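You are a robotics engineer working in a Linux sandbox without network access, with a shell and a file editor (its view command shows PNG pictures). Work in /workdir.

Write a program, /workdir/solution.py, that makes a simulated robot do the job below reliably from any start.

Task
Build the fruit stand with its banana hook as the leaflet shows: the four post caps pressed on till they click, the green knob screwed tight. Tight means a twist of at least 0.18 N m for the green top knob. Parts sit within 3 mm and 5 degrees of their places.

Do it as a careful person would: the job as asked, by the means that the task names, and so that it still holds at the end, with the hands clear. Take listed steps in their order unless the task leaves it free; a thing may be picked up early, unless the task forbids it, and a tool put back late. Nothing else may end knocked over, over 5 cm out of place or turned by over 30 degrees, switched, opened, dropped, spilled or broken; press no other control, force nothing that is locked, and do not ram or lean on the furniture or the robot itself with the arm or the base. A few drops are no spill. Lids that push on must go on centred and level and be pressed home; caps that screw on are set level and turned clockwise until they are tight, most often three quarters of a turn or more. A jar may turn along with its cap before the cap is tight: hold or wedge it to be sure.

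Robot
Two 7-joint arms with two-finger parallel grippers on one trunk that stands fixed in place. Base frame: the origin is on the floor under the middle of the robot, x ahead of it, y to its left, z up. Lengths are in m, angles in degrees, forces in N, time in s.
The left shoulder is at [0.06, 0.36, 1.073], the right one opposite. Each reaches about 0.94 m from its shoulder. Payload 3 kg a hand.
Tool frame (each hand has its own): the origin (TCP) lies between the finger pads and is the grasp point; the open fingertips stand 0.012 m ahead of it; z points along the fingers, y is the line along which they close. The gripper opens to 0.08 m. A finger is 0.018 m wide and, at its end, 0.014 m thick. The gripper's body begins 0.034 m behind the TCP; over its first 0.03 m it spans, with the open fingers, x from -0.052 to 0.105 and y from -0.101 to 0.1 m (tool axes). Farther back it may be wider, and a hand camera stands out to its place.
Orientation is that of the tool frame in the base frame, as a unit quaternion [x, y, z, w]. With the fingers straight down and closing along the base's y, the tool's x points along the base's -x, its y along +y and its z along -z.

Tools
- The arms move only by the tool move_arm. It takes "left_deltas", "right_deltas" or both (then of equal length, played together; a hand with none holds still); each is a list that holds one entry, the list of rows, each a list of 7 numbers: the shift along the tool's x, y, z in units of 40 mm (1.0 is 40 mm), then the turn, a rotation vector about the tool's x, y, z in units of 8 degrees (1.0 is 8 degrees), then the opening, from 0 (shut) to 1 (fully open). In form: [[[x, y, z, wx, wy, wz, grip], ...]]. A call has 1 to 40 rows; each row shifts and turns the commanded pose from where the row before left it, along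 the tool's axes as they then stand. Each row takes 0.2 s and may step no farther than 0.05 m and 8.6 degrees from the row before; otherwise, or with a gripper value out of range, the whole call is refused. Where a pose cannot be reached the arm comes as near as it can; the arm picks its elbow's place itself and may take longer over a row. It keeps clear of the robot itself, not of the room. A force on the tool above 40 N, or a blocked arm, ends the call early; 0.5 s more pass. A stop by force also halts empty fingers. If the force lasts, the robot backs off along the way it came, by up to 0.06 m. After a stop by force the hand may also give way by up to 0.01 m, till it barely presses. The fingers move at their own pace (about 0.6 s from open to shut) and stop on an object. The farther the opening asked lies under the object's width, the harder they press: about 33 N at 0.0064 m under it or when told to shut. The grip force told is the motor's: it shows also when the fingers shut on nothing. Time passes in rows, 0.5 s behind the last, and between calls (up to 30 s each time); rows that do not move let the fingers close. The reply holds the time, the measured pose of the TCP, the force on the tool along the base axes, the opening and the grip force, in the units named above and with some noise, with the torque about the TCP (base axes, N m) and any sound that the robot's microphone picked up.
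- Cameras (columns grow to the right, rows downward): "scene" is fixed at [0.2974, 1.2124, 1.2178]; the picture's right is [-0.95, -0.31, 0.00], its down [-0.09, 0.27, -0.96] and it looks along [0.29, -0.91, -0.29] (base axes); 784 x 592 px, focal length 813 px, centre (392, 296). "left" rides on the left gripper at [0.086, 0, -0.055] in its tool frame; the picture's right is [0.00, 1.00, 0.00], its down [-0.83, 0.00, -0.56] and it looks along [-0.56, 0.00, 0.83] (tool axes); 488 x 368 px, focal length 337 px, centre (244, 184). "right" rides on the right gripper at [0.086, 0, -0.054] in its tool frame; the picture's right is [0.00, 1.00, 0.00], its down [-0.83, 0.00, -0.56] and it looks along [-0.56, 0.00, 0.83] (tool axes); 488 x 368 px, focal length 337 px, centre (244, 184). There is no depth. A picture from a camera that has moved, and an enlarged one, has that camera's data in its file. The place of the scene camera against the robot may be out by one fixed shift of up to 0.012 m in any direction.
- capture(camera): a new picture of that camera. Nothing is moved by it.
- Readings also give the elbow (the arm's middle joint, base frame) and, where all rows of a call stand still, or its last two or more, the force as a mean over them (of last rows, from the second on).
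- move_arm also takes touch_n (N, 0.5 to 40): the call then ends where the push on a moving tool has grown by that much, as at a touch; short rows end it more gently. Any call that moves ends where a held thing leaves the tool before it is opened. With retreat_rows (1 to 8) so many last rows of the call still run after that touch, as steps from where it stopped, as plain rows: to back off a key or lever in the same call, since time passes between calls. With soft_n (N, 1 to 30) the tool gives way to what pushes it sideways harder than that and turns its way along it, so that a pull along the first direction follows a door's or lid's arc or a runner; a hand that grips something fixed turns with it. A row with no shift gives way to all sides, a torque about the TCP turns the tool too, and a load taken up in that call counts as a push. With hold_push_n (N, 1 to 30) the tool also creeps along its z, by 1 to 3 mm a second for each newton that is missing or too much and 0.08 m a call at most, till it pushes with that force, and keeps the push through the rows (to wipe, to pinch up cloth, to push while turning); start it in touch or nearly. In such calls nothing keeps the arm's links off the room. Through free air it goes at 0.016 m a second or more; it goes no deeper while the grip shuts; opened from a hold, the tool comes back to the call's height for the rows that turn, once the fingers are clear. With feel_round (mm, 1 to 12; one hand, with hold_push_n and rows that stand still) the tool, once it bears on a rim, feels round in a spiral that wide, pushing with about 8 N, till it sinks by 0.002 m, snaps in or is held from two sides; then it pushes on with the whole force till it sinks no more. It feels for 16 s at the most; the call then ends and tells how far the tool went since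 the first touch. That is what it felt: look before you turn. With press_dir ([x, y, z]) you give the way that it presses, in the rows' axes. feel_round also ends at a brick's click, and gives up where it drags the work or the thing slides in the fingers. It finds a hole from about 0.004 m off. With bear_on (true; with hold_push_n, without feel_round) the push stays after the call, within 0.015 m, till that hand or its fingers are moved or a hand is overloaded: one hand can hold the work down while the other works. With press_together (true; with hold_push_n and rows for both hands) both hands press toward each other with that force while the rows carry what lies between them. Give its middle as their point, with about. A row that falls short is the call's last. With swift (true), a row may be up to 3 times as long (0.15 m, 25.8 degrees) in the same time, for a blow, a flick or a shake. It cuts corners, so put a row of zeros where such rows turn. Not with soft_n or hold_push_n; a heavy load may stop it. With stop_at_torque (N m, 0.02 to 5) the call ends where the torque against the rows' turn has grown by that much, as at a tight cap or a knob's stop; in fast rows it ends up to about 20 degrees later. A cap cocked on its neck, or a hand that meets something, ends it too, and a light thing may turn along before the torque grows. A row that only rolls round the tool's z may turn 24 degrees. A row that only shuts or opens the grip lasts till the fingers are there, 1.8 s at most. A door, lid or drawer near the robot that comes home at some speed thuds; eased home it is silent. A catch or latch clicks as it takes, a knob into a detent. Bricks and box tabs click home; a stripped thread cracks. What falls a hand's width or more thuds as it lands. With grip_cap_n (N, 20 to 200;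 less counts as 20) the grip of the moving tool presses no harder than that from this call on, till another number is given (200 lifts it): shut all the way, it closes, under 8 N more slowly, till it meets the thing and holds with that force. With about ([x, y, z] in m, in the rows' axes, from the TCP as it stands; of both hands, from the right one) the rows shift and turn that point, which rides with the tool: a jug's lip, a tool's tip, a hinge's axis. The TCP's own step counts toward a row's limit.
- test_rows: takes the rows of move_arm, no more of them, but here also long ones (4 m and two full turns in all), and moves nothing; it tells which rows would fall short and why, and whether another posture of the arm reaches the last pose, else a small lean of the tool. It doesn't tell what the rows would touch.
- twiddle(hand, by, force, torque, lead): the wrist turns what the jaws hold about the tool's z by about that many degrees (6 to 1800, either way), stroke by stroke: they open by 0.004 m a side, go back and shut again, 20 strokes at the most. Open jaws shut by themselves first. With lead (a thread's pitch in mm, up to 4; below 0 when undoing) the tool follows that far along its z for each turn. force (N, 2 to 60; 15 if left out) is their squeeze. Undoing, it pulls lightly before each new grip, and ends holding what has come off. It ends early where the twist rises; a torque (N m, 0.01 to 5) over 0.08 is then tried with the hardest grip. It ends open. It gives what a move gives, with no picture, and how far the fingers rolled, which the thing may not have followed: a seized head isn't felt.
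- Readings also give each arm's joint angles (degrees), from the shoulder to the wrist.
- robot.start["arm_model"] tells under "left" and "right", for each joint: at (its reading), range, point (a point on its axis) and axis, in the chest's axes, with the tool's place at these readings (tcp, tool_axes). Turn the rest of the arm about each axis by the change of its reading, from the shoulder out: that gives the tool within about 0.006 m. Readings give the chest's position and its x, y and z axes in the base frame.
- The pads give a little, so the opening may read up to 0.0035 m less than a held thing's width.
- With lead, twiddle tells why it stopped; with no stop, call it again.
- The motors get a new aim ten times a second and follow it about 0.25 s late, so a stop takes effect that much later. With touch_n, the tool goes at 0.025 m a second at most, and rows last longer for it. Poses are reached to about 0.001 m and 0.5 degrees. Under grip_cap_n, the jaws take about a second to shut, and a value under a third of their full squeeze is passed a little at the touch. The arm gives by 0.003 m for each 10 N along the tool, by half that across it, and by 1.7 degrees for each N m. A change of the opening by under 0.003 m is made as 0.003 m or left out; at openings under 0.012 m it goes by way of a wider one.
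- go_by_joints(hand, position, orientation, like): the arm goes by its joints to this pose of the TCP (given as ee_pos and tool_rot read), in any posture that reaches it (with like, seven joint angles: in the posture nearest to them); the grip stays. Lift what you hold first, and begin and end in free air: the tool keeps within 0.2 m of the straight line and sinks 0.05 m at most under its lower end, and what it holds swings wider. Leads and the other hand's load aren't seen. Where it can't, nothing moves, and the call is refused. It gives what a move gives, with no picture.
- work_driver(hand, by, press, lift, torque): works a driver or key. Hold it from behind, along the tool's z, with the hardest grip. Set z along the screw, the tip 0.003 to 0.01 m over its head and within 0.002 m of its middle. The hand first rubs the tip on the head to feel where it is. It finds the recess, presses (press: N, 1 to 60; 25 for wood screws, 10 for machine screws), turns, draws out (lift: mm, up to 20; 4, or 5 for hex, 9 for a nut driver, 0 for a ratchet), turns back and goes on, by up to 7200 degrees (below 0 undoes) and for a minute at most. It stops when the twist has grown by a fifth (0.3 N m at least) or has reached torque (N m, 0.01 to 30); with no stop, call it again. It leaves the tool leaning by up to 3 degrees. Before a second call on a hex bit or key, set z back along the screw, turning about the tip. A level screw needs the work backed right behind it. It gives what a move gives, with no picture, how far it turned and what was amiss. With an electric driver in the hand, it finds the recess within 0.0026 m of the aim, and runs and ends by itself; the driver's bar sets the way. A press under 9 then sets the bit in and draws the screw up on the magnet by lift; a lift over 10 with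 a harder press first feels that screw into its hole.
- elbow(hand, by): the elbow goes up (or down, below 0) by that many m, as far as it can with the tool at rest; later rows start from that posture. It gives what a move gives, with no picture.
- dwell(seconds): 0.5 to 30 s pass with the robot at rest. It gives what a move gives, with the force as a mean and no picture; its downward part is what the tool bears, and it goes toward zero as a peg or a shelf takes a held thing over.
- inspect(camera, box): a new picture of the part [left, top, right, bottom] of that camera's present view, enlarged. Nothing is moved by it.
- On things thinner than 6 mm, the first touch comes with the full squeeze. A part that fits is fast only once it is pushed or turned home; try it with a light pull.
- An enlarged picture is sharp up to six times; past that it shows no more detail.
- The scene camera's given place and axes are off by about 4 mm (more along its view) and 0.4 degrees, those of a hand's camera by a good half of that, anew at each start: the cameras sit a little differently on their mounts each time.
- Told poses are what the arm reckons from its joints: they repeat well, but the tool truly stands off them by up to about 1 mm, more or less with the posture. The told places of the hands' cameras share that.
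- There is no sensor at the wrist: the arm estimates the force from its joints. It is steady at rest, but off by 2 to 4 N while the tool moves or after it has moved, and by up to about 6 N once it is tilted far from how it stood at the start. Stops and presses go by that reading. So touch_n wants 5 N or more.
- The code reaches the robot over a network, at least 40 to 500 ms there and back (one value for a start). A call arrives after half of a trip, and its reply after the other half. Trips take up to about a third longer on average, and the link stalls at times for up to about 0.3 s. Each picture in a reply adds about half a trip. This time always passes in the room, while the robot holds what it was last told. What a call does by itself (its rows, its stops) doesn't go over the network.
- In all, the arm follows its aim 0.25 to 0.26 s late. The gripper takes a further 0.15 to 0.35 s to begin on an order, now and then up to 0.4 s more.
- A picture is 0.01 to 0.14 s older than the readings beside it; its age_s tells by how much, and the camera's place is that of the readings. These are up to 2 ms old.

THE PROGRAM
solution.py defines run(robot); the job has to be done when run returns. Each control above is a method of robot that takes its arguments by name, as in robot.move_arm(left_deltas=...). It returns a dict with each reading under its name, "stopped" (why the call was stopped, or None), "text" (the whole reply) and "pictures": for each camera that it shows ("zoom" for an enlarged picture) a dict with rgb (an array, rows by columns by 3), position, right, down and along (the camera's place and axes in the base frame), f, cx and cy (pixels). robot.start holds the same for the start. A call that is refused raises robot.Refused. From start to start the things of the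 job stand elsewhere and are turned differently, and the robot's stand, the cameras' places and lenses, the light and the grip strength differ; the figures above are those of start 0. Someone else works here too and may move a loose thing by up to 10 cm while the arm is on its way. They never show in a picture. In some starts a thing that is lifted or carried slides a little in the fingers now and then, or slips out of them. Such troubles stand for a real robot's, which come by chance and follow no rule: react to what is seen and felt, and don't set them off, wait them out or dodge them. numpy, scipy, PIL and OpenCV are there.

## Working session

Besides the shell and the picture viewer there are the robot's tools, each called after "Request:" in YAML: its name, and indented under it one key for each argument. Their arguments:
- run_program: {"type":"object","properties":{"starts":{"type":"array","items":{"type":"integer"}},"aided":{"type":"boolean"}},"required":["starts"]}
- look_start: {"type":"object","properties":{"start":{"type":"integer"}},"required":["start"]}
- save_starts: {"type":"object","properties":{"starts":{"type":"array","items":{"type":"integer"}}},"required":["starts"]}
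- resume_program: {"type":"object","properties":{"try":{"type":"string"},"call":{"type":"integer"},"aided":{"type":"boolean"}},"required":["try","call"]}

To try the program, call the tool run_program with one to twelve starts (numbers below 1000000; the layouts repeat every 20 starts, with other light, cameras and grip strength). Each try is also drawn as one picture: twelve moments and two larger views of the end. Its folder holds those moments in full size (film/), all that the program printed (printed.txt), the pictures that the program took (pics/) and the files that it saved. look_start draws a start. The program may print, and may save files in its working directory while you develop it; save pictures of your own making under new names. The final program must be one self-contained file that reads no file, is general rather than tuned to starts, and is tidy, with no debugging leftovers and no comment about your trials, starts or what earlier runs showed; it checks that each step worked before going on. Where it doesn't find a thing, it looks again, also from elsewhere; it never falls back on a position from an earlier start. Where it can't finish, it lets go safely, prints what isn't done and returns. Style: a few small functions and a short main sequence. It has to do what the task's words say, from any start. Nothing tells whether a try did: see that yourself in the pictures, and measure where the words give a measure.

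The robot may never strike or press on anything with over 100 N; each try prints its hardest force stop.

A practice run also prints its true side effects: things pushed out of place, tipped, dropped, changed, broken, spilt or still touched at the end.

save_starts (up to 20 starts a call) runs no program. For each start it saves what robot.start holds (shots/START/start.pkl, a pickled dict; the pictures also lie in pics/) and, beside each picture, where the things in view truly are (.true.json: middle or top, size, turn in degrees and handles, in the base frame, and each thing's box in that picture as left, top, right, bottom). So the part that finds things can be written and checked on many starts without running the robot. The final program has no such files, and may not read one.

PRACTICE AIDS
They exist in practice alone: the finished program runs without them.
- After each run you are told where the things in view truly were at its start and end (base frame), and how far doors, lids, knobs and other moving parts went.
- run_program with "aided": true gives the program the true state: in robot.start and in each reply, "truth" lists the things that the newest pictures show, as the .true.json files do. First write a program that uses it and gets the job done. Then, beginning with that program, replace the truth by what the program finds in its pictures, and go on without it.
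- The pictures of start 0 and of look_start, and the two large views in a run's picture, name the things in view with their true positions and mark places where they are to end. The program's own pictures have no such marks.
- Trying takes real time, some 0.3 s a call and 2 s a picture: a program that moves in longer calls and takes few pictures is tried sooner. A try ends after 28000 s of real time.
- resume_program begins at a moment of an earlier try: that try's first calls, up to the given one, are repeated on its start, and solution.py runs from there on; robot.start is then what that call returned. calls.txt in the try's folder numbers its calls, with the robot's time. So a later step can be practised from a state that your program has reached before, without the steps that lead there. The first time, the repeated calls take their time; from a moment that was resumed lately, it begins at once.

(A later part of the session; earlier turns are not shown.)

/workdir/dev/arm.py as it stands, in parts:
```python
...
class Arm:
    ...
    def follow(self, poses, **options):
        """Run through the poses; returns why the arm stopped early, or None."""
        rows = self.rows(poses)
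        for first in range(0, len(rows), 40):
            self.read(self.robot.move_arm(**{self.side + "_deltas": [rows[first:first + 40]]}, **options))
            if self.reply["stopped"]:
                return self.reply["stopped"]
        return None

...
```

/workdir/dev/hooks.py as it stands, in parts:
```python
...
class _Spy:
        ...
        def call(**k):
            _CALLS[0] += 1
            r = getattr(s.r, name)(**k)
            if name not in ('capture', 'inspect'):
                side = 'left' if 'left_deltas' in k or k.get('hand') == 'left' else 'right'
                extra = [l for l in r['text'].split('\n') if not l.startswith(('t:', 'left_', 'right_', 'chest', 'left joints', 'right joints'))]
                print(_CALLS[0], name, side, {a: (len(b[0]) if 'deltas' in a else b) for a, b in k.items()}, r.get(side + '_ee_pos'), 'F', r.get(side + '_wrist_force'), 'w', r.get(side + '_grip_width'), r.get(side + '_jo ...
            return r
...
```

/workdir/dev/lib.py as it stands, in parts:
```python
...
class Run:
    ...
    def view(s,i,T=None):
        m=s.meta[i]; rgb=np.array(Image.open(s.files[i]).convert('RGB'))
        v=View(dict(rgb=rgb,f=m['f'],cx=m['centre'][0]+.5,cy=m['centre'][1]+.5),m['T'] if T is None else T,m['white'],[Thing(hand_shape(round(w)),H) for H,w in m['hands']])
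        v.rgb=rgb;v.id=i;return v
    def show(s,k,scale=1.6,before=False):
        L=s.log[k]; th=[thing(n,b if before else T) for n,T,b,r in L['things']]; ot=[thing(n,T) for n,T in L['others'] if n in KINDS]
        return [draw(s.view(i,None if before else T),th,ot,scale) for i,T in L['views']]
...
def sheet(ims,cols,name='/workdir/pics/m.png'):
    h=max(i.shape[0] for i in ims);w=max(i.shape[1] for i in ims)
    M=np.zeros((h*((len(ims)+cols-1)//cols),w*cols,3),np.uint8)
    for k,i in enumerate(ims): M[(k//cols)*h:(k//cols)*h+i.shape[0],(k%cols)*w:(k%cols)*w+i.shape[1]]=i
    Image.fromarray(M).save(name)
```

```bash
cd /workdir; cut -c1-230 runs/008_start19/trace.txt | sed -e 's/move_arm //; s/_deltas//g' | grep -v "route" | sed -n 18,200p
```

```text
23 right {'right': 9} [0.459, -0.2715, 1.0722] F [1.0, -2.0, 1.0] w 0.08 [16.7, -32.1, -8.5, 154.5, 16.2, 43.3, -56.5] 
24 right {'right': 2} [0.46, -0.2722, 1.0709] F [1.5, -1.4, 0.4] w 0.08 [16.8, -32.2, -8.8, 154.9, 16.5, 42.4, -57.0] 
# 24 === STEP 2 slide  wall 27
25 left {'left': 13} [0.6916, 0.1446, 1.0714] F [-1.7, -0.3, 1.2] w 0.08 [17.8, 21.4, 1.2, 89.3, -0.5, 69.6, -76.9] 
26 left {'left': 6} [0.6925, 0.1442, 0.9244] F [-0.4, -0.2, 1.3] w 0.08 [17.2, 29.6, 1.9, 99.3, -1.1, 50.7, -76.5] 
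27 right {'right': 10} [0.667, -0.079, 1.0696] F [-0.1, -0.9, 1.5] w 0.08 [25.3, 21.7, -0.6, 89.1, 0.4, 69.4, -59.3] 
28 right {'right': 6} [0.6685, -0.0799, 0.9261] F [-0.2, 1.1, 0.2] w 0.08 [24.5, 29.8, 0.2, 98.5, -0.1, 51.4, -59.5] 
# 30 see_stand [764.38  23.05 740.  ] -5.99 [ 0.02 -0.37  0.  ] 0.89
31 left {'left': 6} [0.6914, 0.1435, 0.8598] F [-0.8, -0.5, 1.6] w 0.0499 [17.2, 35.6, 2.0, 99.6, -1.8, 45.0, -75.9] 
32 left {'left': 10, 'touch_n': 10} [0.6913, 0.1439, 0.8147] F [-0.8, 0.2, 1.0] w 0.0499 [18.3, 40.4, 0.7, 99.1, -1.0, 40.8, -76.5] 
33 right {'right': 6} [0.6677, -0.08, 0.86] F [0.8, -0.2, 1.8] w 0.0499 [24.3, 35.8, 0.5, 99.5, -0.4, 44.6, -58.8] 
34 right {'right': 10, 'touch_n': 10} [0.6674, -0.0797, 0.8149] F [-0.8, -0.9, 1.2] w 0.0499 [25.5, 40.7, -0.8, 98.4, 1.0, 41.3, -60.2] 
35 left {'left': 1, 'right': 1} [0.6914, 0.1435, 0.8151] F [-1.4, 0.0, 1.0] w 0.0261 [18.1, 40.3, 0.9, 99.3, -0.7, 40.4, -76.5] 
36 left {'left': 21, 'right': 21} [0.5941, 0.1278, 0.8147] F [0.3, 0.8, 2.5] w 0.0261 [22.7, 29.2, 0.8, 119.9, -0.5, 30.9, -65.7] 
37 left {'left': 1, 'right': 1} [0.5942, 0.1269, 0.8146] F [-0.1, 0.4, 2.2] w 0.0499 [22.7, 29.3, 0.8, 119.7, -0.5, 31.0, -65.6] 
38 left {'left': 5} [0.5944, 0.1279, 0.8546] F [-1.7, 0.7, 0.7] w 0.0499 [22.4, 24.3, 1.1, 120.4, -0.6, 35.3, -65.7] 
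39 left {'left': 3} [0.5948, 0.127, 0.925] F [-1.2, -0.6, 1.7] w 0.08 [21.9, 16.7, 1.7, 119.5, -0.5, 43.8, -65.7] 
40 right {'right': 5} [0.5948, -0.0976, 0.855] F [0.3, -0.4, 0.7] w 0.0499 [25.1, 26.0, 1.1, 117.3, -0.9, 36.8, -63.6] 
41 right {'right': 3} [0.5952, -0.0973, 0.9256] F [-0.4, -0.5, 0.3] w 0.08 [24.5, 18.6, 1.7, 116.5, -0.9, 45.0, -63.6] 
# 43 see_stand [679.75  15.76 740.  ] 0.37 [-0.25  0.76  0.  ] 0.95
# 43 === STEP 3 build_in bearer wall 55
# 43 plan bearer right [ 704.08 -209.79  747.82] hold [ 0.   0.  20.5] [ 0. -0.  0.] cant [0. 0. 0.] heads -0.0 0.0 cost 19.9
44 left {'left': 12} [0.487, 0.3508, 1.025] F [-0.4, -0.8, -0.1] w 0.08 [11.7, -23.0, -15.1, 153.1, 20.3, 39.0, -72.8] 
45 left {'left': 2} [0.4873, 0.3509, 1.024] F [-0.2, -0.4, -0.5] w 0.08 [11.7, -22.8, -15.2, 153.1, 20.3, 39.0, -72.9] 
46 right {'right': 13} [0.7046, -0.2098, 0.9249] F [0.8, -0.2, 0.5] w 0.08 [26.9, 29.8, -15.6, 100.1, 9.8, 51.8, 7.4] 
47 right {'right': 3} [0.7039, -0.21, 0.8681] F [0.6, 0.1, 0.7] w 0.08 [25.9, 34.6, -14.2, 101.5, 11.2, 45.2, 6.4] 
# 48 look_over bearer [ 0.24  0.07 -0.33] [0.   0.   0.02] 1.0
49 right {'right': 6} [0.704, -0.2096, 0.803] F [-0.4, -0.7, 0.6] w 0.0339 [24.5, 41.6, -12.3, 100.3, 12.8, 39.4, 5.5] 
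50 right {'right': 8, 'touch_n': 10} [0.7037, -0.2095, 0.7686] F [1.4, -0.7, -0.2] w 0.0339 [23.6, 45.7, -11.1, 98.9, 13.3, 36.7, 4.7] 
51 right {'right': 1} [0.7037, -0.2095, 0.7688] F [1.3, -0.7, 0.0] w 0.0133 [23.6, 45.7, -11.1, 98.9, 13.3, 36.7, 4.7] 
52 right {'right': 7} [0.7037, -0.2095, 0.8134] F [0.0, -1.4, -0.2] w 0.0133 [24.3, 40.4, -12.1, 100.6, 12.1, 40.3, 5.5] 
53 right {'right': 13} [0.6802, 0.0757, 0.8937] F [0.2, -0.3, 0.3] w 0.0133 [41.4, 50.2, -9.4, 69.1, 8.1, 61.5, 31.1] 
54 right {'right': 4} [0.68, 0.0766, 0.7958] F [0.3, -1.3, 0.0] w 0.0133 [40.6, 59.2, -8.1, 67.7, 8.6, 53.7, 31.0] 
# 56 measure bearer part [ 0.82  0.1  -2.32] [ 0.18 -0.83 -0.13] base [-0.42 -0.09 -0.  ] [0.01] share 0.95 0.88
57 right {'right': 4} [0.6779, 0.0761, 0.7853] F [0.8, -2.0, 0.1] w 0.0133 [40.3, 60.4, -7.7, 66.9, 8.8, 54.0, 30.9] 
# 57   settle [-0.52  0.2   8.47] [ 0.07 -0.03 -0.17] 0.68
58 right {'right': 4} [0.679, 0.0758, 0.7859] F [0.2, -1.2, 0.8] w 0.0133 [40.2, 60.5, -7.7, 66.6, 8.7, 54.2, 30.8] 
# 58   settle [ 0.57 -0.16  9.07] [-0.04 -0.03 -0.17] 0.69
59 right {'right': 3} [0.6776, 0.0758, 0.7864] F [-0.4, 0.0, 0.9] w 0.0133 [40.2, 60.2, -7.6, 67.0, 8.6, 54.0, 30.4] 
# 59   settle [-0.83 -0.1   9.57] [ 0.07 -0.03  0.29] 0.99
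# 61 measure bearer part [-0.15  0.07 -0.09] [-0.19  0.31  0.01] base [-0.29 -0.01 -0.  ] [0.01] share 0.98 0.92
# 61   lined [-0.67 -0.02  9.48] [-0.12  0.28  0.29] 0.8
62 right {'right': 3} [0.6791, 0.0758, 0.7857] F [0.1, -0.3, 0.2] w 0.0133 [40.1, 60.5, -7.7, 66.6, 8.7, 54.2, 30.8] 
# 62   settle [ 0.83 -0.04  8.78] [-0.12  0.28 -0.17] 0.97
63 right {'right': 4} [0.6777, 0.076, 0.7859] F [0.2, -0.5, 0.8] w 0.0133 [41.4, 60.1, -9.3, 67.8, 10.3, 53.2, 30.2] 
# 63   settle [-0.39  0.22  8.98] [-0.   -0.18 -0.17] 0.64
64 right {'right': 4} [0.6778, 0.0756, 0.786] F [0.1, -1.5, 0.5] w 0.0133 [41.3, 60.0, -9.2, 67.8, 10.2, 53.2, 29.7] 
# 64   settle [-0.29 -0.18  9.08] [-0.   -0.18  0.29] 0.66
# 66 measure bearer part [-0.03  0.02  0.09] [ 0.09 -0.13 -0.05] base [ 0.14 -0.05 -0.  ] [0.01] share 0.98 0.87
# 66   lined [-0.45 -0.11  9.17] [ 0.09 -0.31  0.22] 0.72
67 right {'right': 3} [0.6791, 0.0761, 0.7858] F [-0.5, -0.1, -0.2] w 0.0133 [41.1, 60.6, -9.1, 66.6, 10.3, 54.2, 30.1] 
# 67   settle [0.67 0.38 8.97] [ 0.08  0.15 -0.23] 0.98
68 right {'right': 4} [0.6778, 0.0748, 0.7859] F [0.4, -0.2, 0.8] w 0.0133 [41.0, 60.2, -9.0, 67.3, 10.2, 53.9, 29.6] 
# 68   settle [-0.64 -0.91  9.07] [0.09 0.15 0.22] 1.36
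69 right {'right': 4} [0.6787, 0.0767, 0.7856] F [0.9, -1.4, 0.1] w 0.0133 [41.2, 60.4, -9.1, 67.1, 10.2, 53.6, 30.1] 
# 69   settle [0.46 0.98 8.77] [ 0.08 -0.31 -0.23] 1.36
# 71 measure bearer part [-0.04 -0.1  -0.22] [-0.28  0.14  0.14] base [-0.07  0.4  -0.  ] [0.02] share 0.91 0.89
# 71   lined [0.51 0.47 8.55] [-0.2  -0.17 -0.11] 0.83
72 right {'right': 4} [0.678, 0.0751, 0.7862] F [0.5, 0.2, -0.1] w 0.0133 [41.2, 60.1, -9.1, 67.7, 10.2, 53.5, 30.1] 
# 72   settle [-0.25 -1.12  9.15] [-0.2  -0.05 -0.11] 1.29
73 right {'right': 3} [0.6782, 0.0764, 0.7857] F [0.1, -0.4, 0.8] w 0.0133 [40.9, 60.1, -8.7, 67.6, 10.3, 53.2, 29.4] 
# 73   settle [-0.09  0.37  8.65] [0.26 0.06 0.46] 0.93
74 right {'right': 4} [0.678, 0.0769, 0.7862] F [-0.3, 0.0, 0.9] w 0.0133 [41.2, 60.3, -9.0, 67.2, 10.1, 53.6, 30.2] 
# 74   settle [-0.23  0.68  9.15] [-0.2  -0.05 -0.11] 0.93
# 76 measure bearer part [0.03 0.09 0.37] [ 0.05 -0.11 -0.06] base [ 0.24 -0.32 -0.  ] [0.02] share 0.98 0.81
# 76   lined [-0.41  1.08  9.52] [-0.15 -0.17 -0.2 ] 1.46
77 right {'right': 3} [0.6788, 0.075, 0.786] F [-0.6, -0.7, -0.8] w 0.0133 [40.8, 60.3, -8.7, 67.1, 10.3, 53.8, 29.8] 
# 77   settle [ 0.19 -0.69  9.32] [ 0.2   0.29 -0.08] 0.91
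78 right {'right': 3} [0.6786, 0.0764, 0.7859] F [0.0, -0.3, -0.8] w 0.0133 [40.8, 60.5, -8.7, 66.9, 10.3, 54.0, 29.9] 
# 78   settle [0.   0.72 9.22] [ 0.2   0.29 -0.08] 0.82
79 right {'right': 3} [0.6781, 0.0753, 0.7858] F [0.2, 0.0, 0.2] w 0.0133 [41.2, 60.1, -9.1, 67.7, 9.9, 53.3, 30.2] 
# 79   settle [-0.28 -0.61  9.12] [-0.37 -0.28 -0.08] 0.76
# 81 measure bearer part [-0.04  0.08 -0.03] [0.02 0.03 0.03] base [-0.03 -0.15 -0.  ] [-0.03] share 0.98 0.91
# 81   lined [-0.32 -0.38  9.09] [-0.36 -0.25 -0.02] 0.51
82 right {'right': 6, 'touch_n': 10} [0.6785, 0.0756, 0.7771] F [0.1, -1.3, 3.9] w 0.0133 [41.2, 61.1, -9.0, 67.3, 9.9, 52.5, 30.3] 
# 82 set_in bearer above 0.39 None
83 right {'right': 1} [0.6785, 0.0756, 0.7749] F [0.2, -1.5, 0.9] w 0.0203 [41.1, 61.3, -8.9, 67.2, 9.9, 52.4, 30.3] 
84 right {'right': 6} [0.6782, 0.0758, 0.8096] F [-0.1, -0.2, 0.7] w 0.0203 [41.4, 57.4, -9.2, 68.9, 9.5, 54.5, 30.4] 
85 right {'right': 3} [0.6785, 0.0759, 0.8698] F [-1.2, 0.0, 0.2] w 0.08 [41.4, 52.0, -9.4, 69.4, 8.8, 59.8, 30.7] 
# 87 measure bearer part [-0.19 -0.12 -0.38] [0.24 0.38 0.06] base [-0.36 -0.47 -0.  ] [-0.12] share 0.94 0.95
# 87 placed bearer [0.22 0.31 0.02] [-0.   -0.09  0.04]
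# 87 === STEP 4 build_in bearer wall 98
# 87 plan bearer right [ 704.28 -164.76  747.94] hold [ 0.   0.  20.5] [ 0. -0.  0.] cant [0. 0. 0.] heads -0.0 0.0 cost 20.0
88 left {'left': 6} [0.4875, 0.2292, 1.0241] F [-0.4, -0.3, -0.7] w 0.08 [18.7, -20.5, -3.8, 153.2, 23.9, 31.9, -58.5] 
89 left {'left': 2} [0.4878, 0.229, 1.024] F [-0.5, 0.1, -1.0] w 0.08 [18.9, -20.2, -4.2, 152.7, 24.2, 32.8, -59.2] 
90 right {'right': 8} [0.7057, -0.1651, 0.8696] F [-0.5, -0.4, 0.3] w 0.08 [28.1, 36.4, -12.9, 97.9, 10.8, 46.8, 9.6] 
91 right {'right': 2} [0.7039, -0.1641, 0.8695] F [0.1, -0.2, 0.4] w 0.08 [28.8, 36.3, -13.4, 98.1, 10.3, 46.8, 11.2] 
# 92 look_over bearer [-0.15  0.23 -0.12] [-0.   -0.    0.01] 1.0
93 right {'right': 6} [0.7043, -0.165, 0.803] F [-0.7, -0.9, -0.6] w 0.0336 [27.1, 43.3, -11.4, 97.0, 12.0, 40.9, 9.9] 
94 right {'right': 8, 'touch_n': 10} [0.7045, -0.1645, 0.7691] F [0.6, -1.0, 0.6] w 0.0336 [26.4, 47.3, -10.4, 95.6, 12.5, 38.3, 9.2] 
95 right {'right': 1} [0.7045, -0.1645, 0.7691] F [0.6, -1.1, 0.7] w 0.0133 [26.4, 47.3, -10.5, 95.6, 12.5, 38.3, 9.2] 
96 right {'right': 7} [0.7041, -0.1646, 0.8135] F [0.2, 0.3, -0.3] w 0.0133 [27.0, 42.0, -11.3, 97.3, 11.4, 41.8, 9.8] 
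97 right {'right': 8} [0.6795, -0.0455, 0.8939] F [0.5, -0.7, -1.3] w 0.0133 [36.6, 37.5, -11.6, 91.6, 8.9, 51.9, 21.6] 
98 right {'right': 4} [0.6794, -0.0438, 0.7955] F [-0.5, -1.2, -0.4] w 0.0133 [35.1, 47.2, -9.4, 90.6, 10.5, 43.0, 20.7] 
# 100 measure bearer part [-0.1  -0.13 -0.13] [-0.25 -0.37 -0.  ] base [ 0.32  1.07 -0.  ] [-0.01] share 0.97 0.9
101 right {'right': 4} [0.679, -0.0443, 0.7839] F [0.0, -0.6, 0.7] w 0.0133 [34.9, 48.5, -9.2, 90.2, 10.6, 42.1, 20.6] 
# 101   settle [-0.7  -0.19  9.27] [-0.02 -0.26 -0.06] 0.84
102 right {'right': 3} [0.6806, -0.0444, 0.7835] F [0.0, -0.2, 0.7] w 0.0133 [34.6, 48.9, -9.0, 89.3, 10.6, 43.0, 20.1] 
# 102   settle [ 0.77 -0.29  8.87] [-0.02  0.09  0.4 ] 1.15
103 right {'right': 4} [0.6795, -0.0441, 0.7841] F [0.3, 0.0, -0.9] w 0.0133 [34.7, 48.7, -9.1, 89.6, 10.6, 42.9, 20.6] 
# 103   settle [-0.33  0.01  9.47] [-0.02  0.09 -0.06] 0.34
# 105 measure bearer part [ 0.07  0.13 -0.38] [-0.15  0.06  0.09] base [-0.02 -0.33 -0.  ] [0.03] share 1.0 0.86
# 105   lined [-0.28  0.46  9.09] [-0.17  0.15 -0.  ] 0.57
106 right {'right': 3} [0.6796, -0.0448, 0.7841] F [0.0, 0.1, -1.0] w 0.0133 [34.6, 48.7, -9.0, 89.7, 10.6, 42.9, 20.5] 
# 106   settle [-0.22 -0.24  9.09] [-0.17  0.26 -0.  ] 0.32
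# 108 measure bearer part [ 0.06 -0.04  0.11] [ 0.12 -0.09  0.  ] base [-0.05  0.06 -0.  ] [0.01] share 0.97 0.86
# 108   lined [-0.12 -0.34  9.2 ] [-0.05  0.17 -0.01] 0.37
109 right {'right': 6, 'touch_n': 10} [0.68, -0.0446, 0.7748] F [-1.6, -0.5, 2.2] w 0.0133 [34.3, 49.7, -8.7, 89.6, 10.9, 41.5, 20.3] 
# 109 set_in bearer above -0.1 None
110 right {'right': 1} [0.6794, -0.0449, 0.773] F [-1.0, -1.2, -0.2] w 0.0194 [34.3, 49.7, -8.6, 89.8, 11.0, 41.2, 20.2] 
111 right {'right': 6} [0.68, -0.0438, 0.8083] F [0.8, 0.0, 0.7] w 0.0194 [35.8, 46.0, -10.5, 90.8, 11.9, 44.1, 19.8] 
112 right {'right': 3} [0.6797, -0.0438, 0.8687] F [-0.2, 0.0, 0.8] w 0.08 [36.5, 40.1, -11.5, 91.2, 10.1, 50.0, 20.9] 
# 114 measure bearer part [-0.09  0.23  0.1 ] [ 0.14  0.17 -0.16] base [-0.   -0.22 -0.  ] [0.03] share 0.96 0.97
# 114 placed bearer [ 0.28  0.44 -0.  ] [ 0.44 -0.   -0.2 ]
# 114 === STEP 5 slide  wall 127
115 left {'left': 9} [0.5928, 0.1277, 1.0237] F [-1.6, -1.0, 0.7] w 0.08 [22.4, 8.4, 1.2, 115.0, -0.2, 56.8, -66.1] 
116 left {'left': 4} [0.5932, 0.1273, 0.9251] F [-1.0, -1.0, 0.6] w 0.08 [22.0, 16.6, 1.6, 119.6, -0.7, 44.1, -65.7] 
117 right {'right': 15} [0.5947, -0.097, 0.9241] F [-0.2, -0.4, -0.8] w 0.08 [23.5, 18.6, 2.8, 116.9, -1.3, 44.4, -63.4] 
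118 right {'right': 2} [0.5946, -0.0971, 0.9254] F [0.2, 0.3, -0.3] w 0.08 [23.5, 18.4, 2.8, 116.8, -1.2, 44.6, -63.3] 
# 120 see_stand [679.54  15.69 740.  ] 0.4 [ 0.34  0.03 -0.  ] 0.9
121 left {'left': 6} [0.594, 0.127, 0.8598] F [-2.1, -0.3, 0.7] w 0.0499 [21.7, 23.6, 1.8, 120.7, -1.0, 35.4, -65.0] 
122 left {'left': 10, 'touch_n': 10} [0.5932, 0.128, 0.8152] F [-0.4, 0.5, 2.0] w 0.0499 [21.9, 29.0, 1.6, 120.1, -2.0, 30.9, -64.7] 
123 right {'right': 6} [0.5952, -0.0979, 0.8601] F [-0.6, 0.0, -0.3] w 0.0499 [25.4, 25.5, 0.7, 117.2, -0.2, 37.6, -64.1] 
124 right {'right': 11, 'touch_n': 10} [0.5943, -0.0963, 0.8152] F [-0.5, 0.6, 0.8] w 0.0499 [25.4, 30.8, 0.9, 116.7, -0.5, 32.8, -63.8] 
125 left {'left': 1, 'right': 1} [0.5933, 0.1281, 0.8154] F [0.7, 0.2, 1.9] w 0.0261 [21.9, 29.0, 1.6, 120.0, -1.9, 31.1, -64.6] 
126 left {'left': 10, 'right': 10} [0.5402, 0.1137, 0.8152] F [3.6, 0.6, -0.4] w 0.0261 [24.4, 24.2, 2.5, 129.0, -2.5, 26.9, -60.9] 
127 left {'left': 1, 'right': 1} [0.5393, 0.1135, 0.8149] F [-0.8, -0.1, -0.4] w 0.0499 [24.4, 24.1, 2.6, 129.2, -2.6, 26.7, -61.2] 
128 left {'left': 5} [0.539, 0.1131, 0.8547] F [-1.7, -0.4, -0.1] w 0.0499 [23.9, 18.7, 3.3, 129.8, -2.2, 31.4, -61.5] 
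129 left {'left': 3} [0.5391, 0.1132, 0.9254] F [-1.2, -0.3, 0.5] w 0.08 [23.2, 10.2, 4.1, 129.0, -1.3, 40.6, -62.1] 
130 right {'right': 5} [0.5393, -0.112, 0.8549] F [0.1, 0.9, -0.9] w 0.0499 [25.6, 18.8, 1.7, 129.6, -0.7, 31.5, -61.8] 
131 right {'right': 3} [0.5391, -0.1126, 0.9248] F [-0.8, 0.5, 1.0] w 0.08 [25.0, 10.4, 2.3, 128.9, -0.4, 40.6, -62.1] 
# 133 see_stand [624.76   0.2  740.  ] 0.07 [-0.24  0.2  -0.  ] 0.91
# 133 === STEP 6 build_in slat wall 155
# 133 plan slat left [580.55 325.83 748.47] hold [-15.   0.  16.] [  0.  -0. 180.] cant [0. 0. 0.] heads -90.0 -90.0 cost 10.2
134 right {'right': 13} [0.4944, -0.2721, 1.0405] F [0.5, 1.0, 0.6] w 0.08 [18.7, -22.5, -10.8, 151.5, 19.9, 37.2, -61.8] 
135 right {'right': 2} [0.4935, -0.2743, 1.0407] F [0.6, -0.1, 0.0] w 0.08 [18.4, -22.7, -10.7, 151.6, 19.6, 37.3, -61.3] 
136 left {'left': 7} [0.581, 0.3106, 0.926] F [-1.9, 0.5, 0.5] w 0.08 [9.4, 8.0, -3.9, 132.1, 0.5, 39.9, -84.9] 
137 left {'left': 3} [0.5795, 0.3112, 0.8639] F [-1.4, -0.5, 0.9] w 0.08 [11.5, 15.5, -5.9, 133.2, 2.6, 31.4, -86.4] 
# 138 look_over slat [-1.08  0.06 -0.66] [-0.   -0.    0.16] 0.96
139 left {'left': 6} [0.581, 0.3096, 0.7995] F [-1.7, 0.0, 0.6] w 0.036 [9.9, 24.7, -3.9, 131.8, 4.7, 23.6, -88.1] 
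140 left {'left': 9, 'touch_n': 10} [0.5798, 0.3096, 0.7642] F [-1.7, 0.7, 1.2] w 0.036 [9.1, 29.9, -3.0, 130.7, 5.2, 19.5, -88.4] 
141 left {'left': 1} [0.5799, 0.3097, 0.7644] F [-1.0, 0.9, 0.9] w 0.0171 [9.7, 29.9, -3.5, 130.7, 4.9, 19.6, -87.6] 
142 left {'left': 7} [0.5799, 0.3094, 0.8097] F [-1.5, 0.3, -0.4] w 0.0171 [10.1, 23.1, -4.1, 132.4, 3.7, 24.7, -86.7] 
143 left {'left': 14} [0.6779, -0.015, 0.8896] F [-1.3, 0.0, 0.1] w 0.0171 [29.9, 42.3, 1.7, 83.0, -1.0, 54.7, -58.5] 
144 left {'left': 4} [0.6795, -0.0139, 0.8061] F [-2.0, 0.1, -0.2] w 0.0171 [31.1, 50.4, 0.0, 82.0, -0.1, 47.4, -58.9] 
# 146 measure slat part [ 1.03 -0.2  -0.1 ] [-2.31 -0.13 -0.24] base [-0.37  0.88  0.  ] [0.1] share 0.81 0.94
147 left {'left': 5} [0.6785, -0.0149, 0.7946] F [-0.5, 1.0, 0.4] w 0.0171 [30.4, 52.6, 0.8, 79.4, 0.6, 49.9, -59.6] 
# 147   settle [-0.12 -0.01 10.5 ] [-0.2  -0.12 -0.29] 0.6
148 left {'left': 3} [0.6796, -0.0149, 0.7938] F [-1.9, 0.5, 0.6] w 0.0171 [30.2, 53.0, 0.9, 78.5, 0.9, 50.7, -59.4] 
# 148   settle [-0.14 -0.81  9.69] [ 0.37 -0.05  0.2 ] 1.28
149 left {'left': 4} [0.678, -0.0145, 0.7943] F [-1.5, -0.1, 0.5] w 0.0171 [30.4, 52.5, 0.8, 79.5, 0.6, 49.8, -59.2] 
# 149   settle [ 0.28  0.67 10.21] [-0.04 -0.13  0.2 ] 1.08
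# 151 measure slat part [ 0.15 -0.1  -0.44] [-0.21 -0.08  0.08] base [0.29 0.05 0.  ] [-0.03] share 0.71 0.87
# 151   lined [0.4  0.85 9.77] [-0.25 -0.2   0.28] 1.47
152 left {'left': 4} [0.679, -0.0151, 0.7948] F [-1.3, -0.5, -0.6] w 0.0171 [30.0, 52.7, 1.2, 79.1, 0.8, 50.1, -59.9] 
# 152   settle [-0.31 -0.27 10.15] [-0.17  0.21 -0.2 ] 0.71
153 left {'left': 3} [0.679, -0.0151, 0.7949] F [-2.1, 0.0, 0.6] w 0.0171 [30.0, 52.7, 1.2, 79.1, 0.7, 50.1, -59.9] 
# 153   settle [-0.31 -0.27 10.25] [-0.17  0.21 -0.2 ] 0.71
154 left {'left': 3} [0.679, -0.0141, 0.7947] F [-1.6, 0.5, 1.5] w 0.0171 [30.2, 52.8, 0.9, 78.9, 0.6, 50.5, -59.2] 
# 154   settle [ 0.83 -0.08 10.19] [-0.   -0.28  0.28] 1.05
# 156 measure slat part [ 0.02  0.04 -0.32] [ 0.06 -0.02  0.02] base [ 0.15 -0.13  0.  ] [-0.04] share 0.89 0.89
# 156   lined [1.01 0.12 9.87] [ 0.06 -0.3   0.32] 1.27
157 left {'left': 4} [0.6787, -0.0156, 0.794] F [-1.9, 0.8, 1.1] w 0.0171 [30.0, 52.8, 1.3, 79.0, 0.7, 50.1, -59.8] 
# 157   settle [-0.63  0.24  9.03] [-0.1   0.19 -0.15] 0.83
158 left {'left': 4} [0.6787, -0.0152, 0.7951] F [-1.6, 0.1, 0.8] w 0.0171 [30.0, 53.0, 1.3, 78.2, 0.6, 51.4, -59.8] 
# 158   settle [-0.09  0.42 10.27] [ 0.55 -0.29 -0.16] 0.73
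159 left {'left': 3} [0.6789, -0.0148, 0.7953] F [-1.7, -0.2, 0.4] w 0.0171 [30.0, 52.5, 1.2, 79.5, 0.6, 49.8, -59.3] 
# 159   settle [ 0.22  0.13 10.37] [-0.26  0.02  0.33] 0.84
# 161 measure slat part [-0.02  0.02  0.35] [-0.06  0.11 -0.01] base [-0.07  0.07  0.  ] [0.] share 0.8 0.92
# 161   lined [ 0.12  0.06 10.72] [-0.32  0.12  0.32] 0.74
162 left {'left': 3} [0.6791, -0.015, 0.7943] F [-1.5, -0.4, 0.1] w 0.0171 [29.7, 52.9, 1.5, 78.8, 0.6, 50.4, -60.0] 
# 162   settle [-0.12 -0.14  9.68] [ 0.16  0.3  -0.16] 0.48
163 left {'left': 4} [0.679, -0.015, 0.7945] F [-1.5, 0.0, 0.1] w 0.0171 [30.2, 52.8, 1.1, 79.0, 0.2, 50.3, -59.0] 
# 163   settle [ 0.04 -0.02 10.04] [-0.24 -0.28  0.31] 0.61
164 left {'left': 4} [0.6794, -0.0152, 0.7944] F [-1.4, -0.1, 1.0] w 0.0171 [29.9, 53.1, 1.4, 78.2, 0.3, 51.1, -59.7] 
# 164   settle [-0.18 -0.4   9.92] [ 0.33 -0.19 -0.18] 0.83
# 166 measure slat part [ 0.03 -0.04 -0.12] [-0.01 -0.08  0.05] base [-0.17 -0.04  0.  ] [0.07] share 0.9 0.92
# 166   lined [-0.18 -0.5   9.79] [ 0.32 -0.27 -0.16] 0.92
167 left {'left': 4} [0.6786, -0.0146, 0.7946] F [-1.3, 0.1, 0.4] w 0.0171 [29.8, 52.5, 1.5, 79.6, 0.3, 49.6, -59.7] 
# 167   settle [0.28 0.11 9.85] [-0.33  0.22 -0.15] 0.58
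168 left {'left': 4} [0.6788, -0.0147, 0.7949] F [-1.5, 0.6, -0.3] w 0.0171 [29.7, 52.7, 1.6, 79.1, 0.6, 50.3, -59.5] 
# 168   settle [ 0.13  0.19 10.11] [0.16 0.37 0.34] 0.83
169 left {'left': 3} [0.6786, -0.0157, 0.7944] F [-1.1, 0.4, -0.3] w 0.0171 [29.9, 53.0, 1.5, 78.4, 0.2, 50.9, -59.6] 
```

View /workdir/runs/008_start19/film.png

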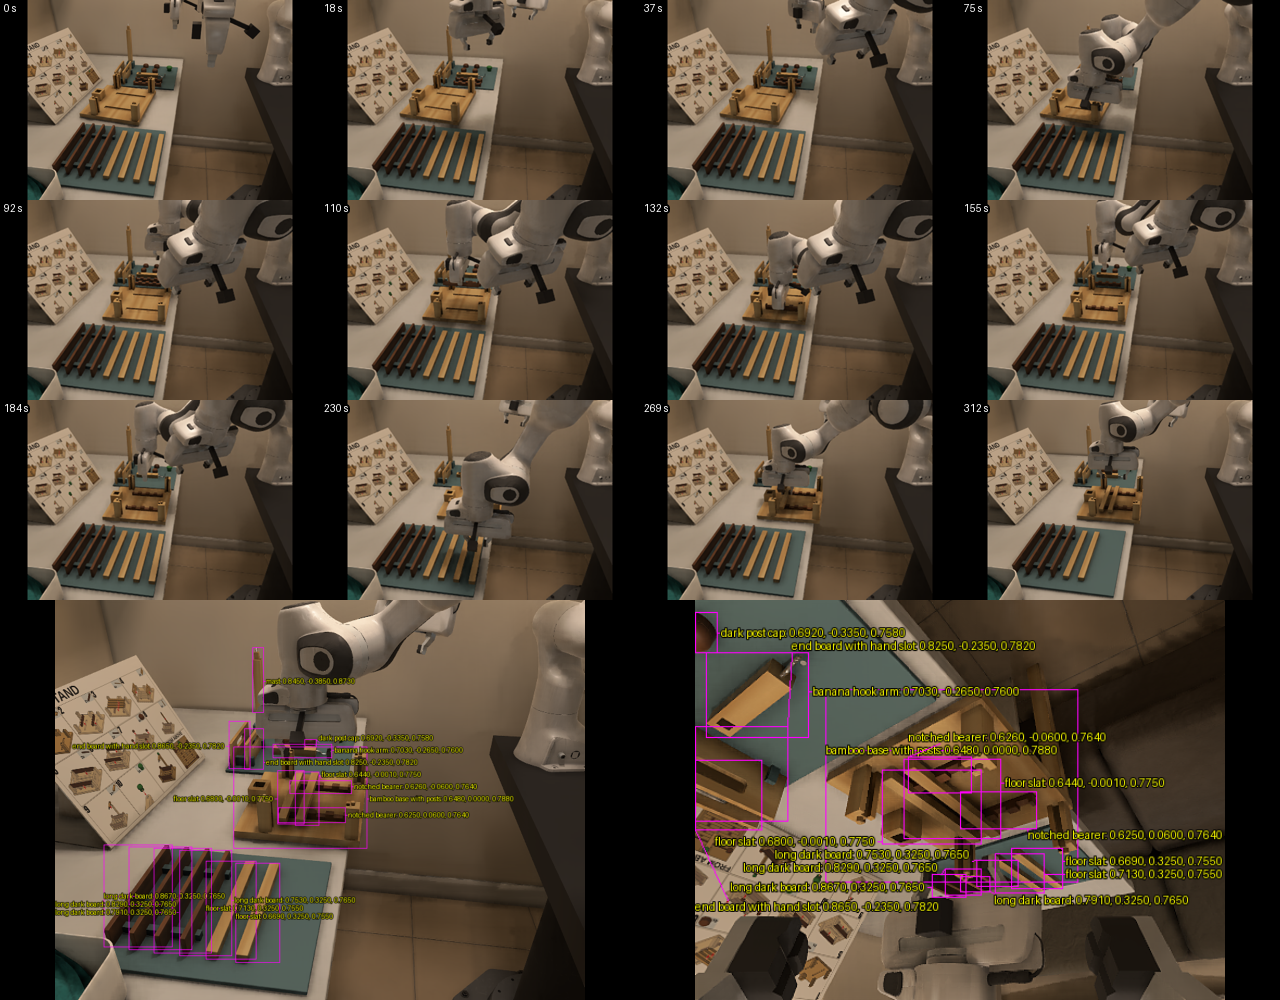

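```bash
cd /workdir/dev; cat > ov.py <<'EOF'
"""ov.py run call [call...] : overlays of the last fit at these calls"""
from lib import *
r=Run(sys.argv[1]); ims=[]
for c in sys.argv[2:]:
    ks=[k for k,L in enumerate(r.log) if L['call']==abs(int(c))]
    ims+=r.show(ks[-1]) if int(c)>0 else [cv2.resize(r.view(i).rgb,None,fx=1.6,fy=1.6,interpolation=cv2.INTER_CUBIC) for i,_ in r.log[ks[-1]]['views']]
sheet(ims,2)
EOF
python3 ov.py 008 81 161; tail -32 ../runs/008_start19/trace.txt | grep '#' | grep -v settle; sed -n 82,83p ../runs/008_start19/calls.txt | cut -c1-300
```

```text
# 177 measure slat part [-0.58  0.07 -0.21] [-1.   0.2 -0.1] base [0.06 0.07 0.  ] [0.03] share 0.79 0.93
# 177 placed slat [-1.3  -0.61  0.07] [-0.95 -0.14 -0.14]
# 177 === STEP 7 build_in slat wall 205
# 177 plan slat left [624.67 325.58 748.72] hold [ 0.  0. 16.] [  0.  -0. 180.] cant [0. 0. 0.] heads -90.0 -90.0 cost 22.2
# 177 route right [ 456.91 -272.7  1040.18] 55 room 30.0 1
# 179 route left [624.67 325.58 864.72] -90 room 28.130476400376956 1
# 182 look_over slat [-0.5   0.09 -0.57] [ 0.   -0.   -0.03] 0.97
# 186 route left [642.58   1.24 806.  ] -90 room 30.0 4
# 190 measure slat part [ 1.79 -0.2  -0.66] [-2.43 -0.28  0.2 ] base [ 0.42 -0.16  0.  ] [-0.06] share 0.62 0.83
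# 194 measure slat part [-0.05 -0.06 -0.24] [-0.51 -0.03 -0.  ] base [-0.04  0.23  0.  ] [0.01] share 0.81 0.83
# 194   lined [-0.15 -0.16  9.69] [-0.35  0.34 -0.1 ] 0.38
# 195 set_in slat above 0.2 None
# 200 measure slat part [-0.83 -1.22 -0.17] [-0.67  0.04 -0.01] base [ 0.86 -0.31  0.  ] [-0.3] share 0.79 0.56
# 200 placed slat [-1.02 -0.46  0.04] [-1.1  -0.19 -0.15]
82 142.0 s move_arm
83 143.4 s move_arm
```

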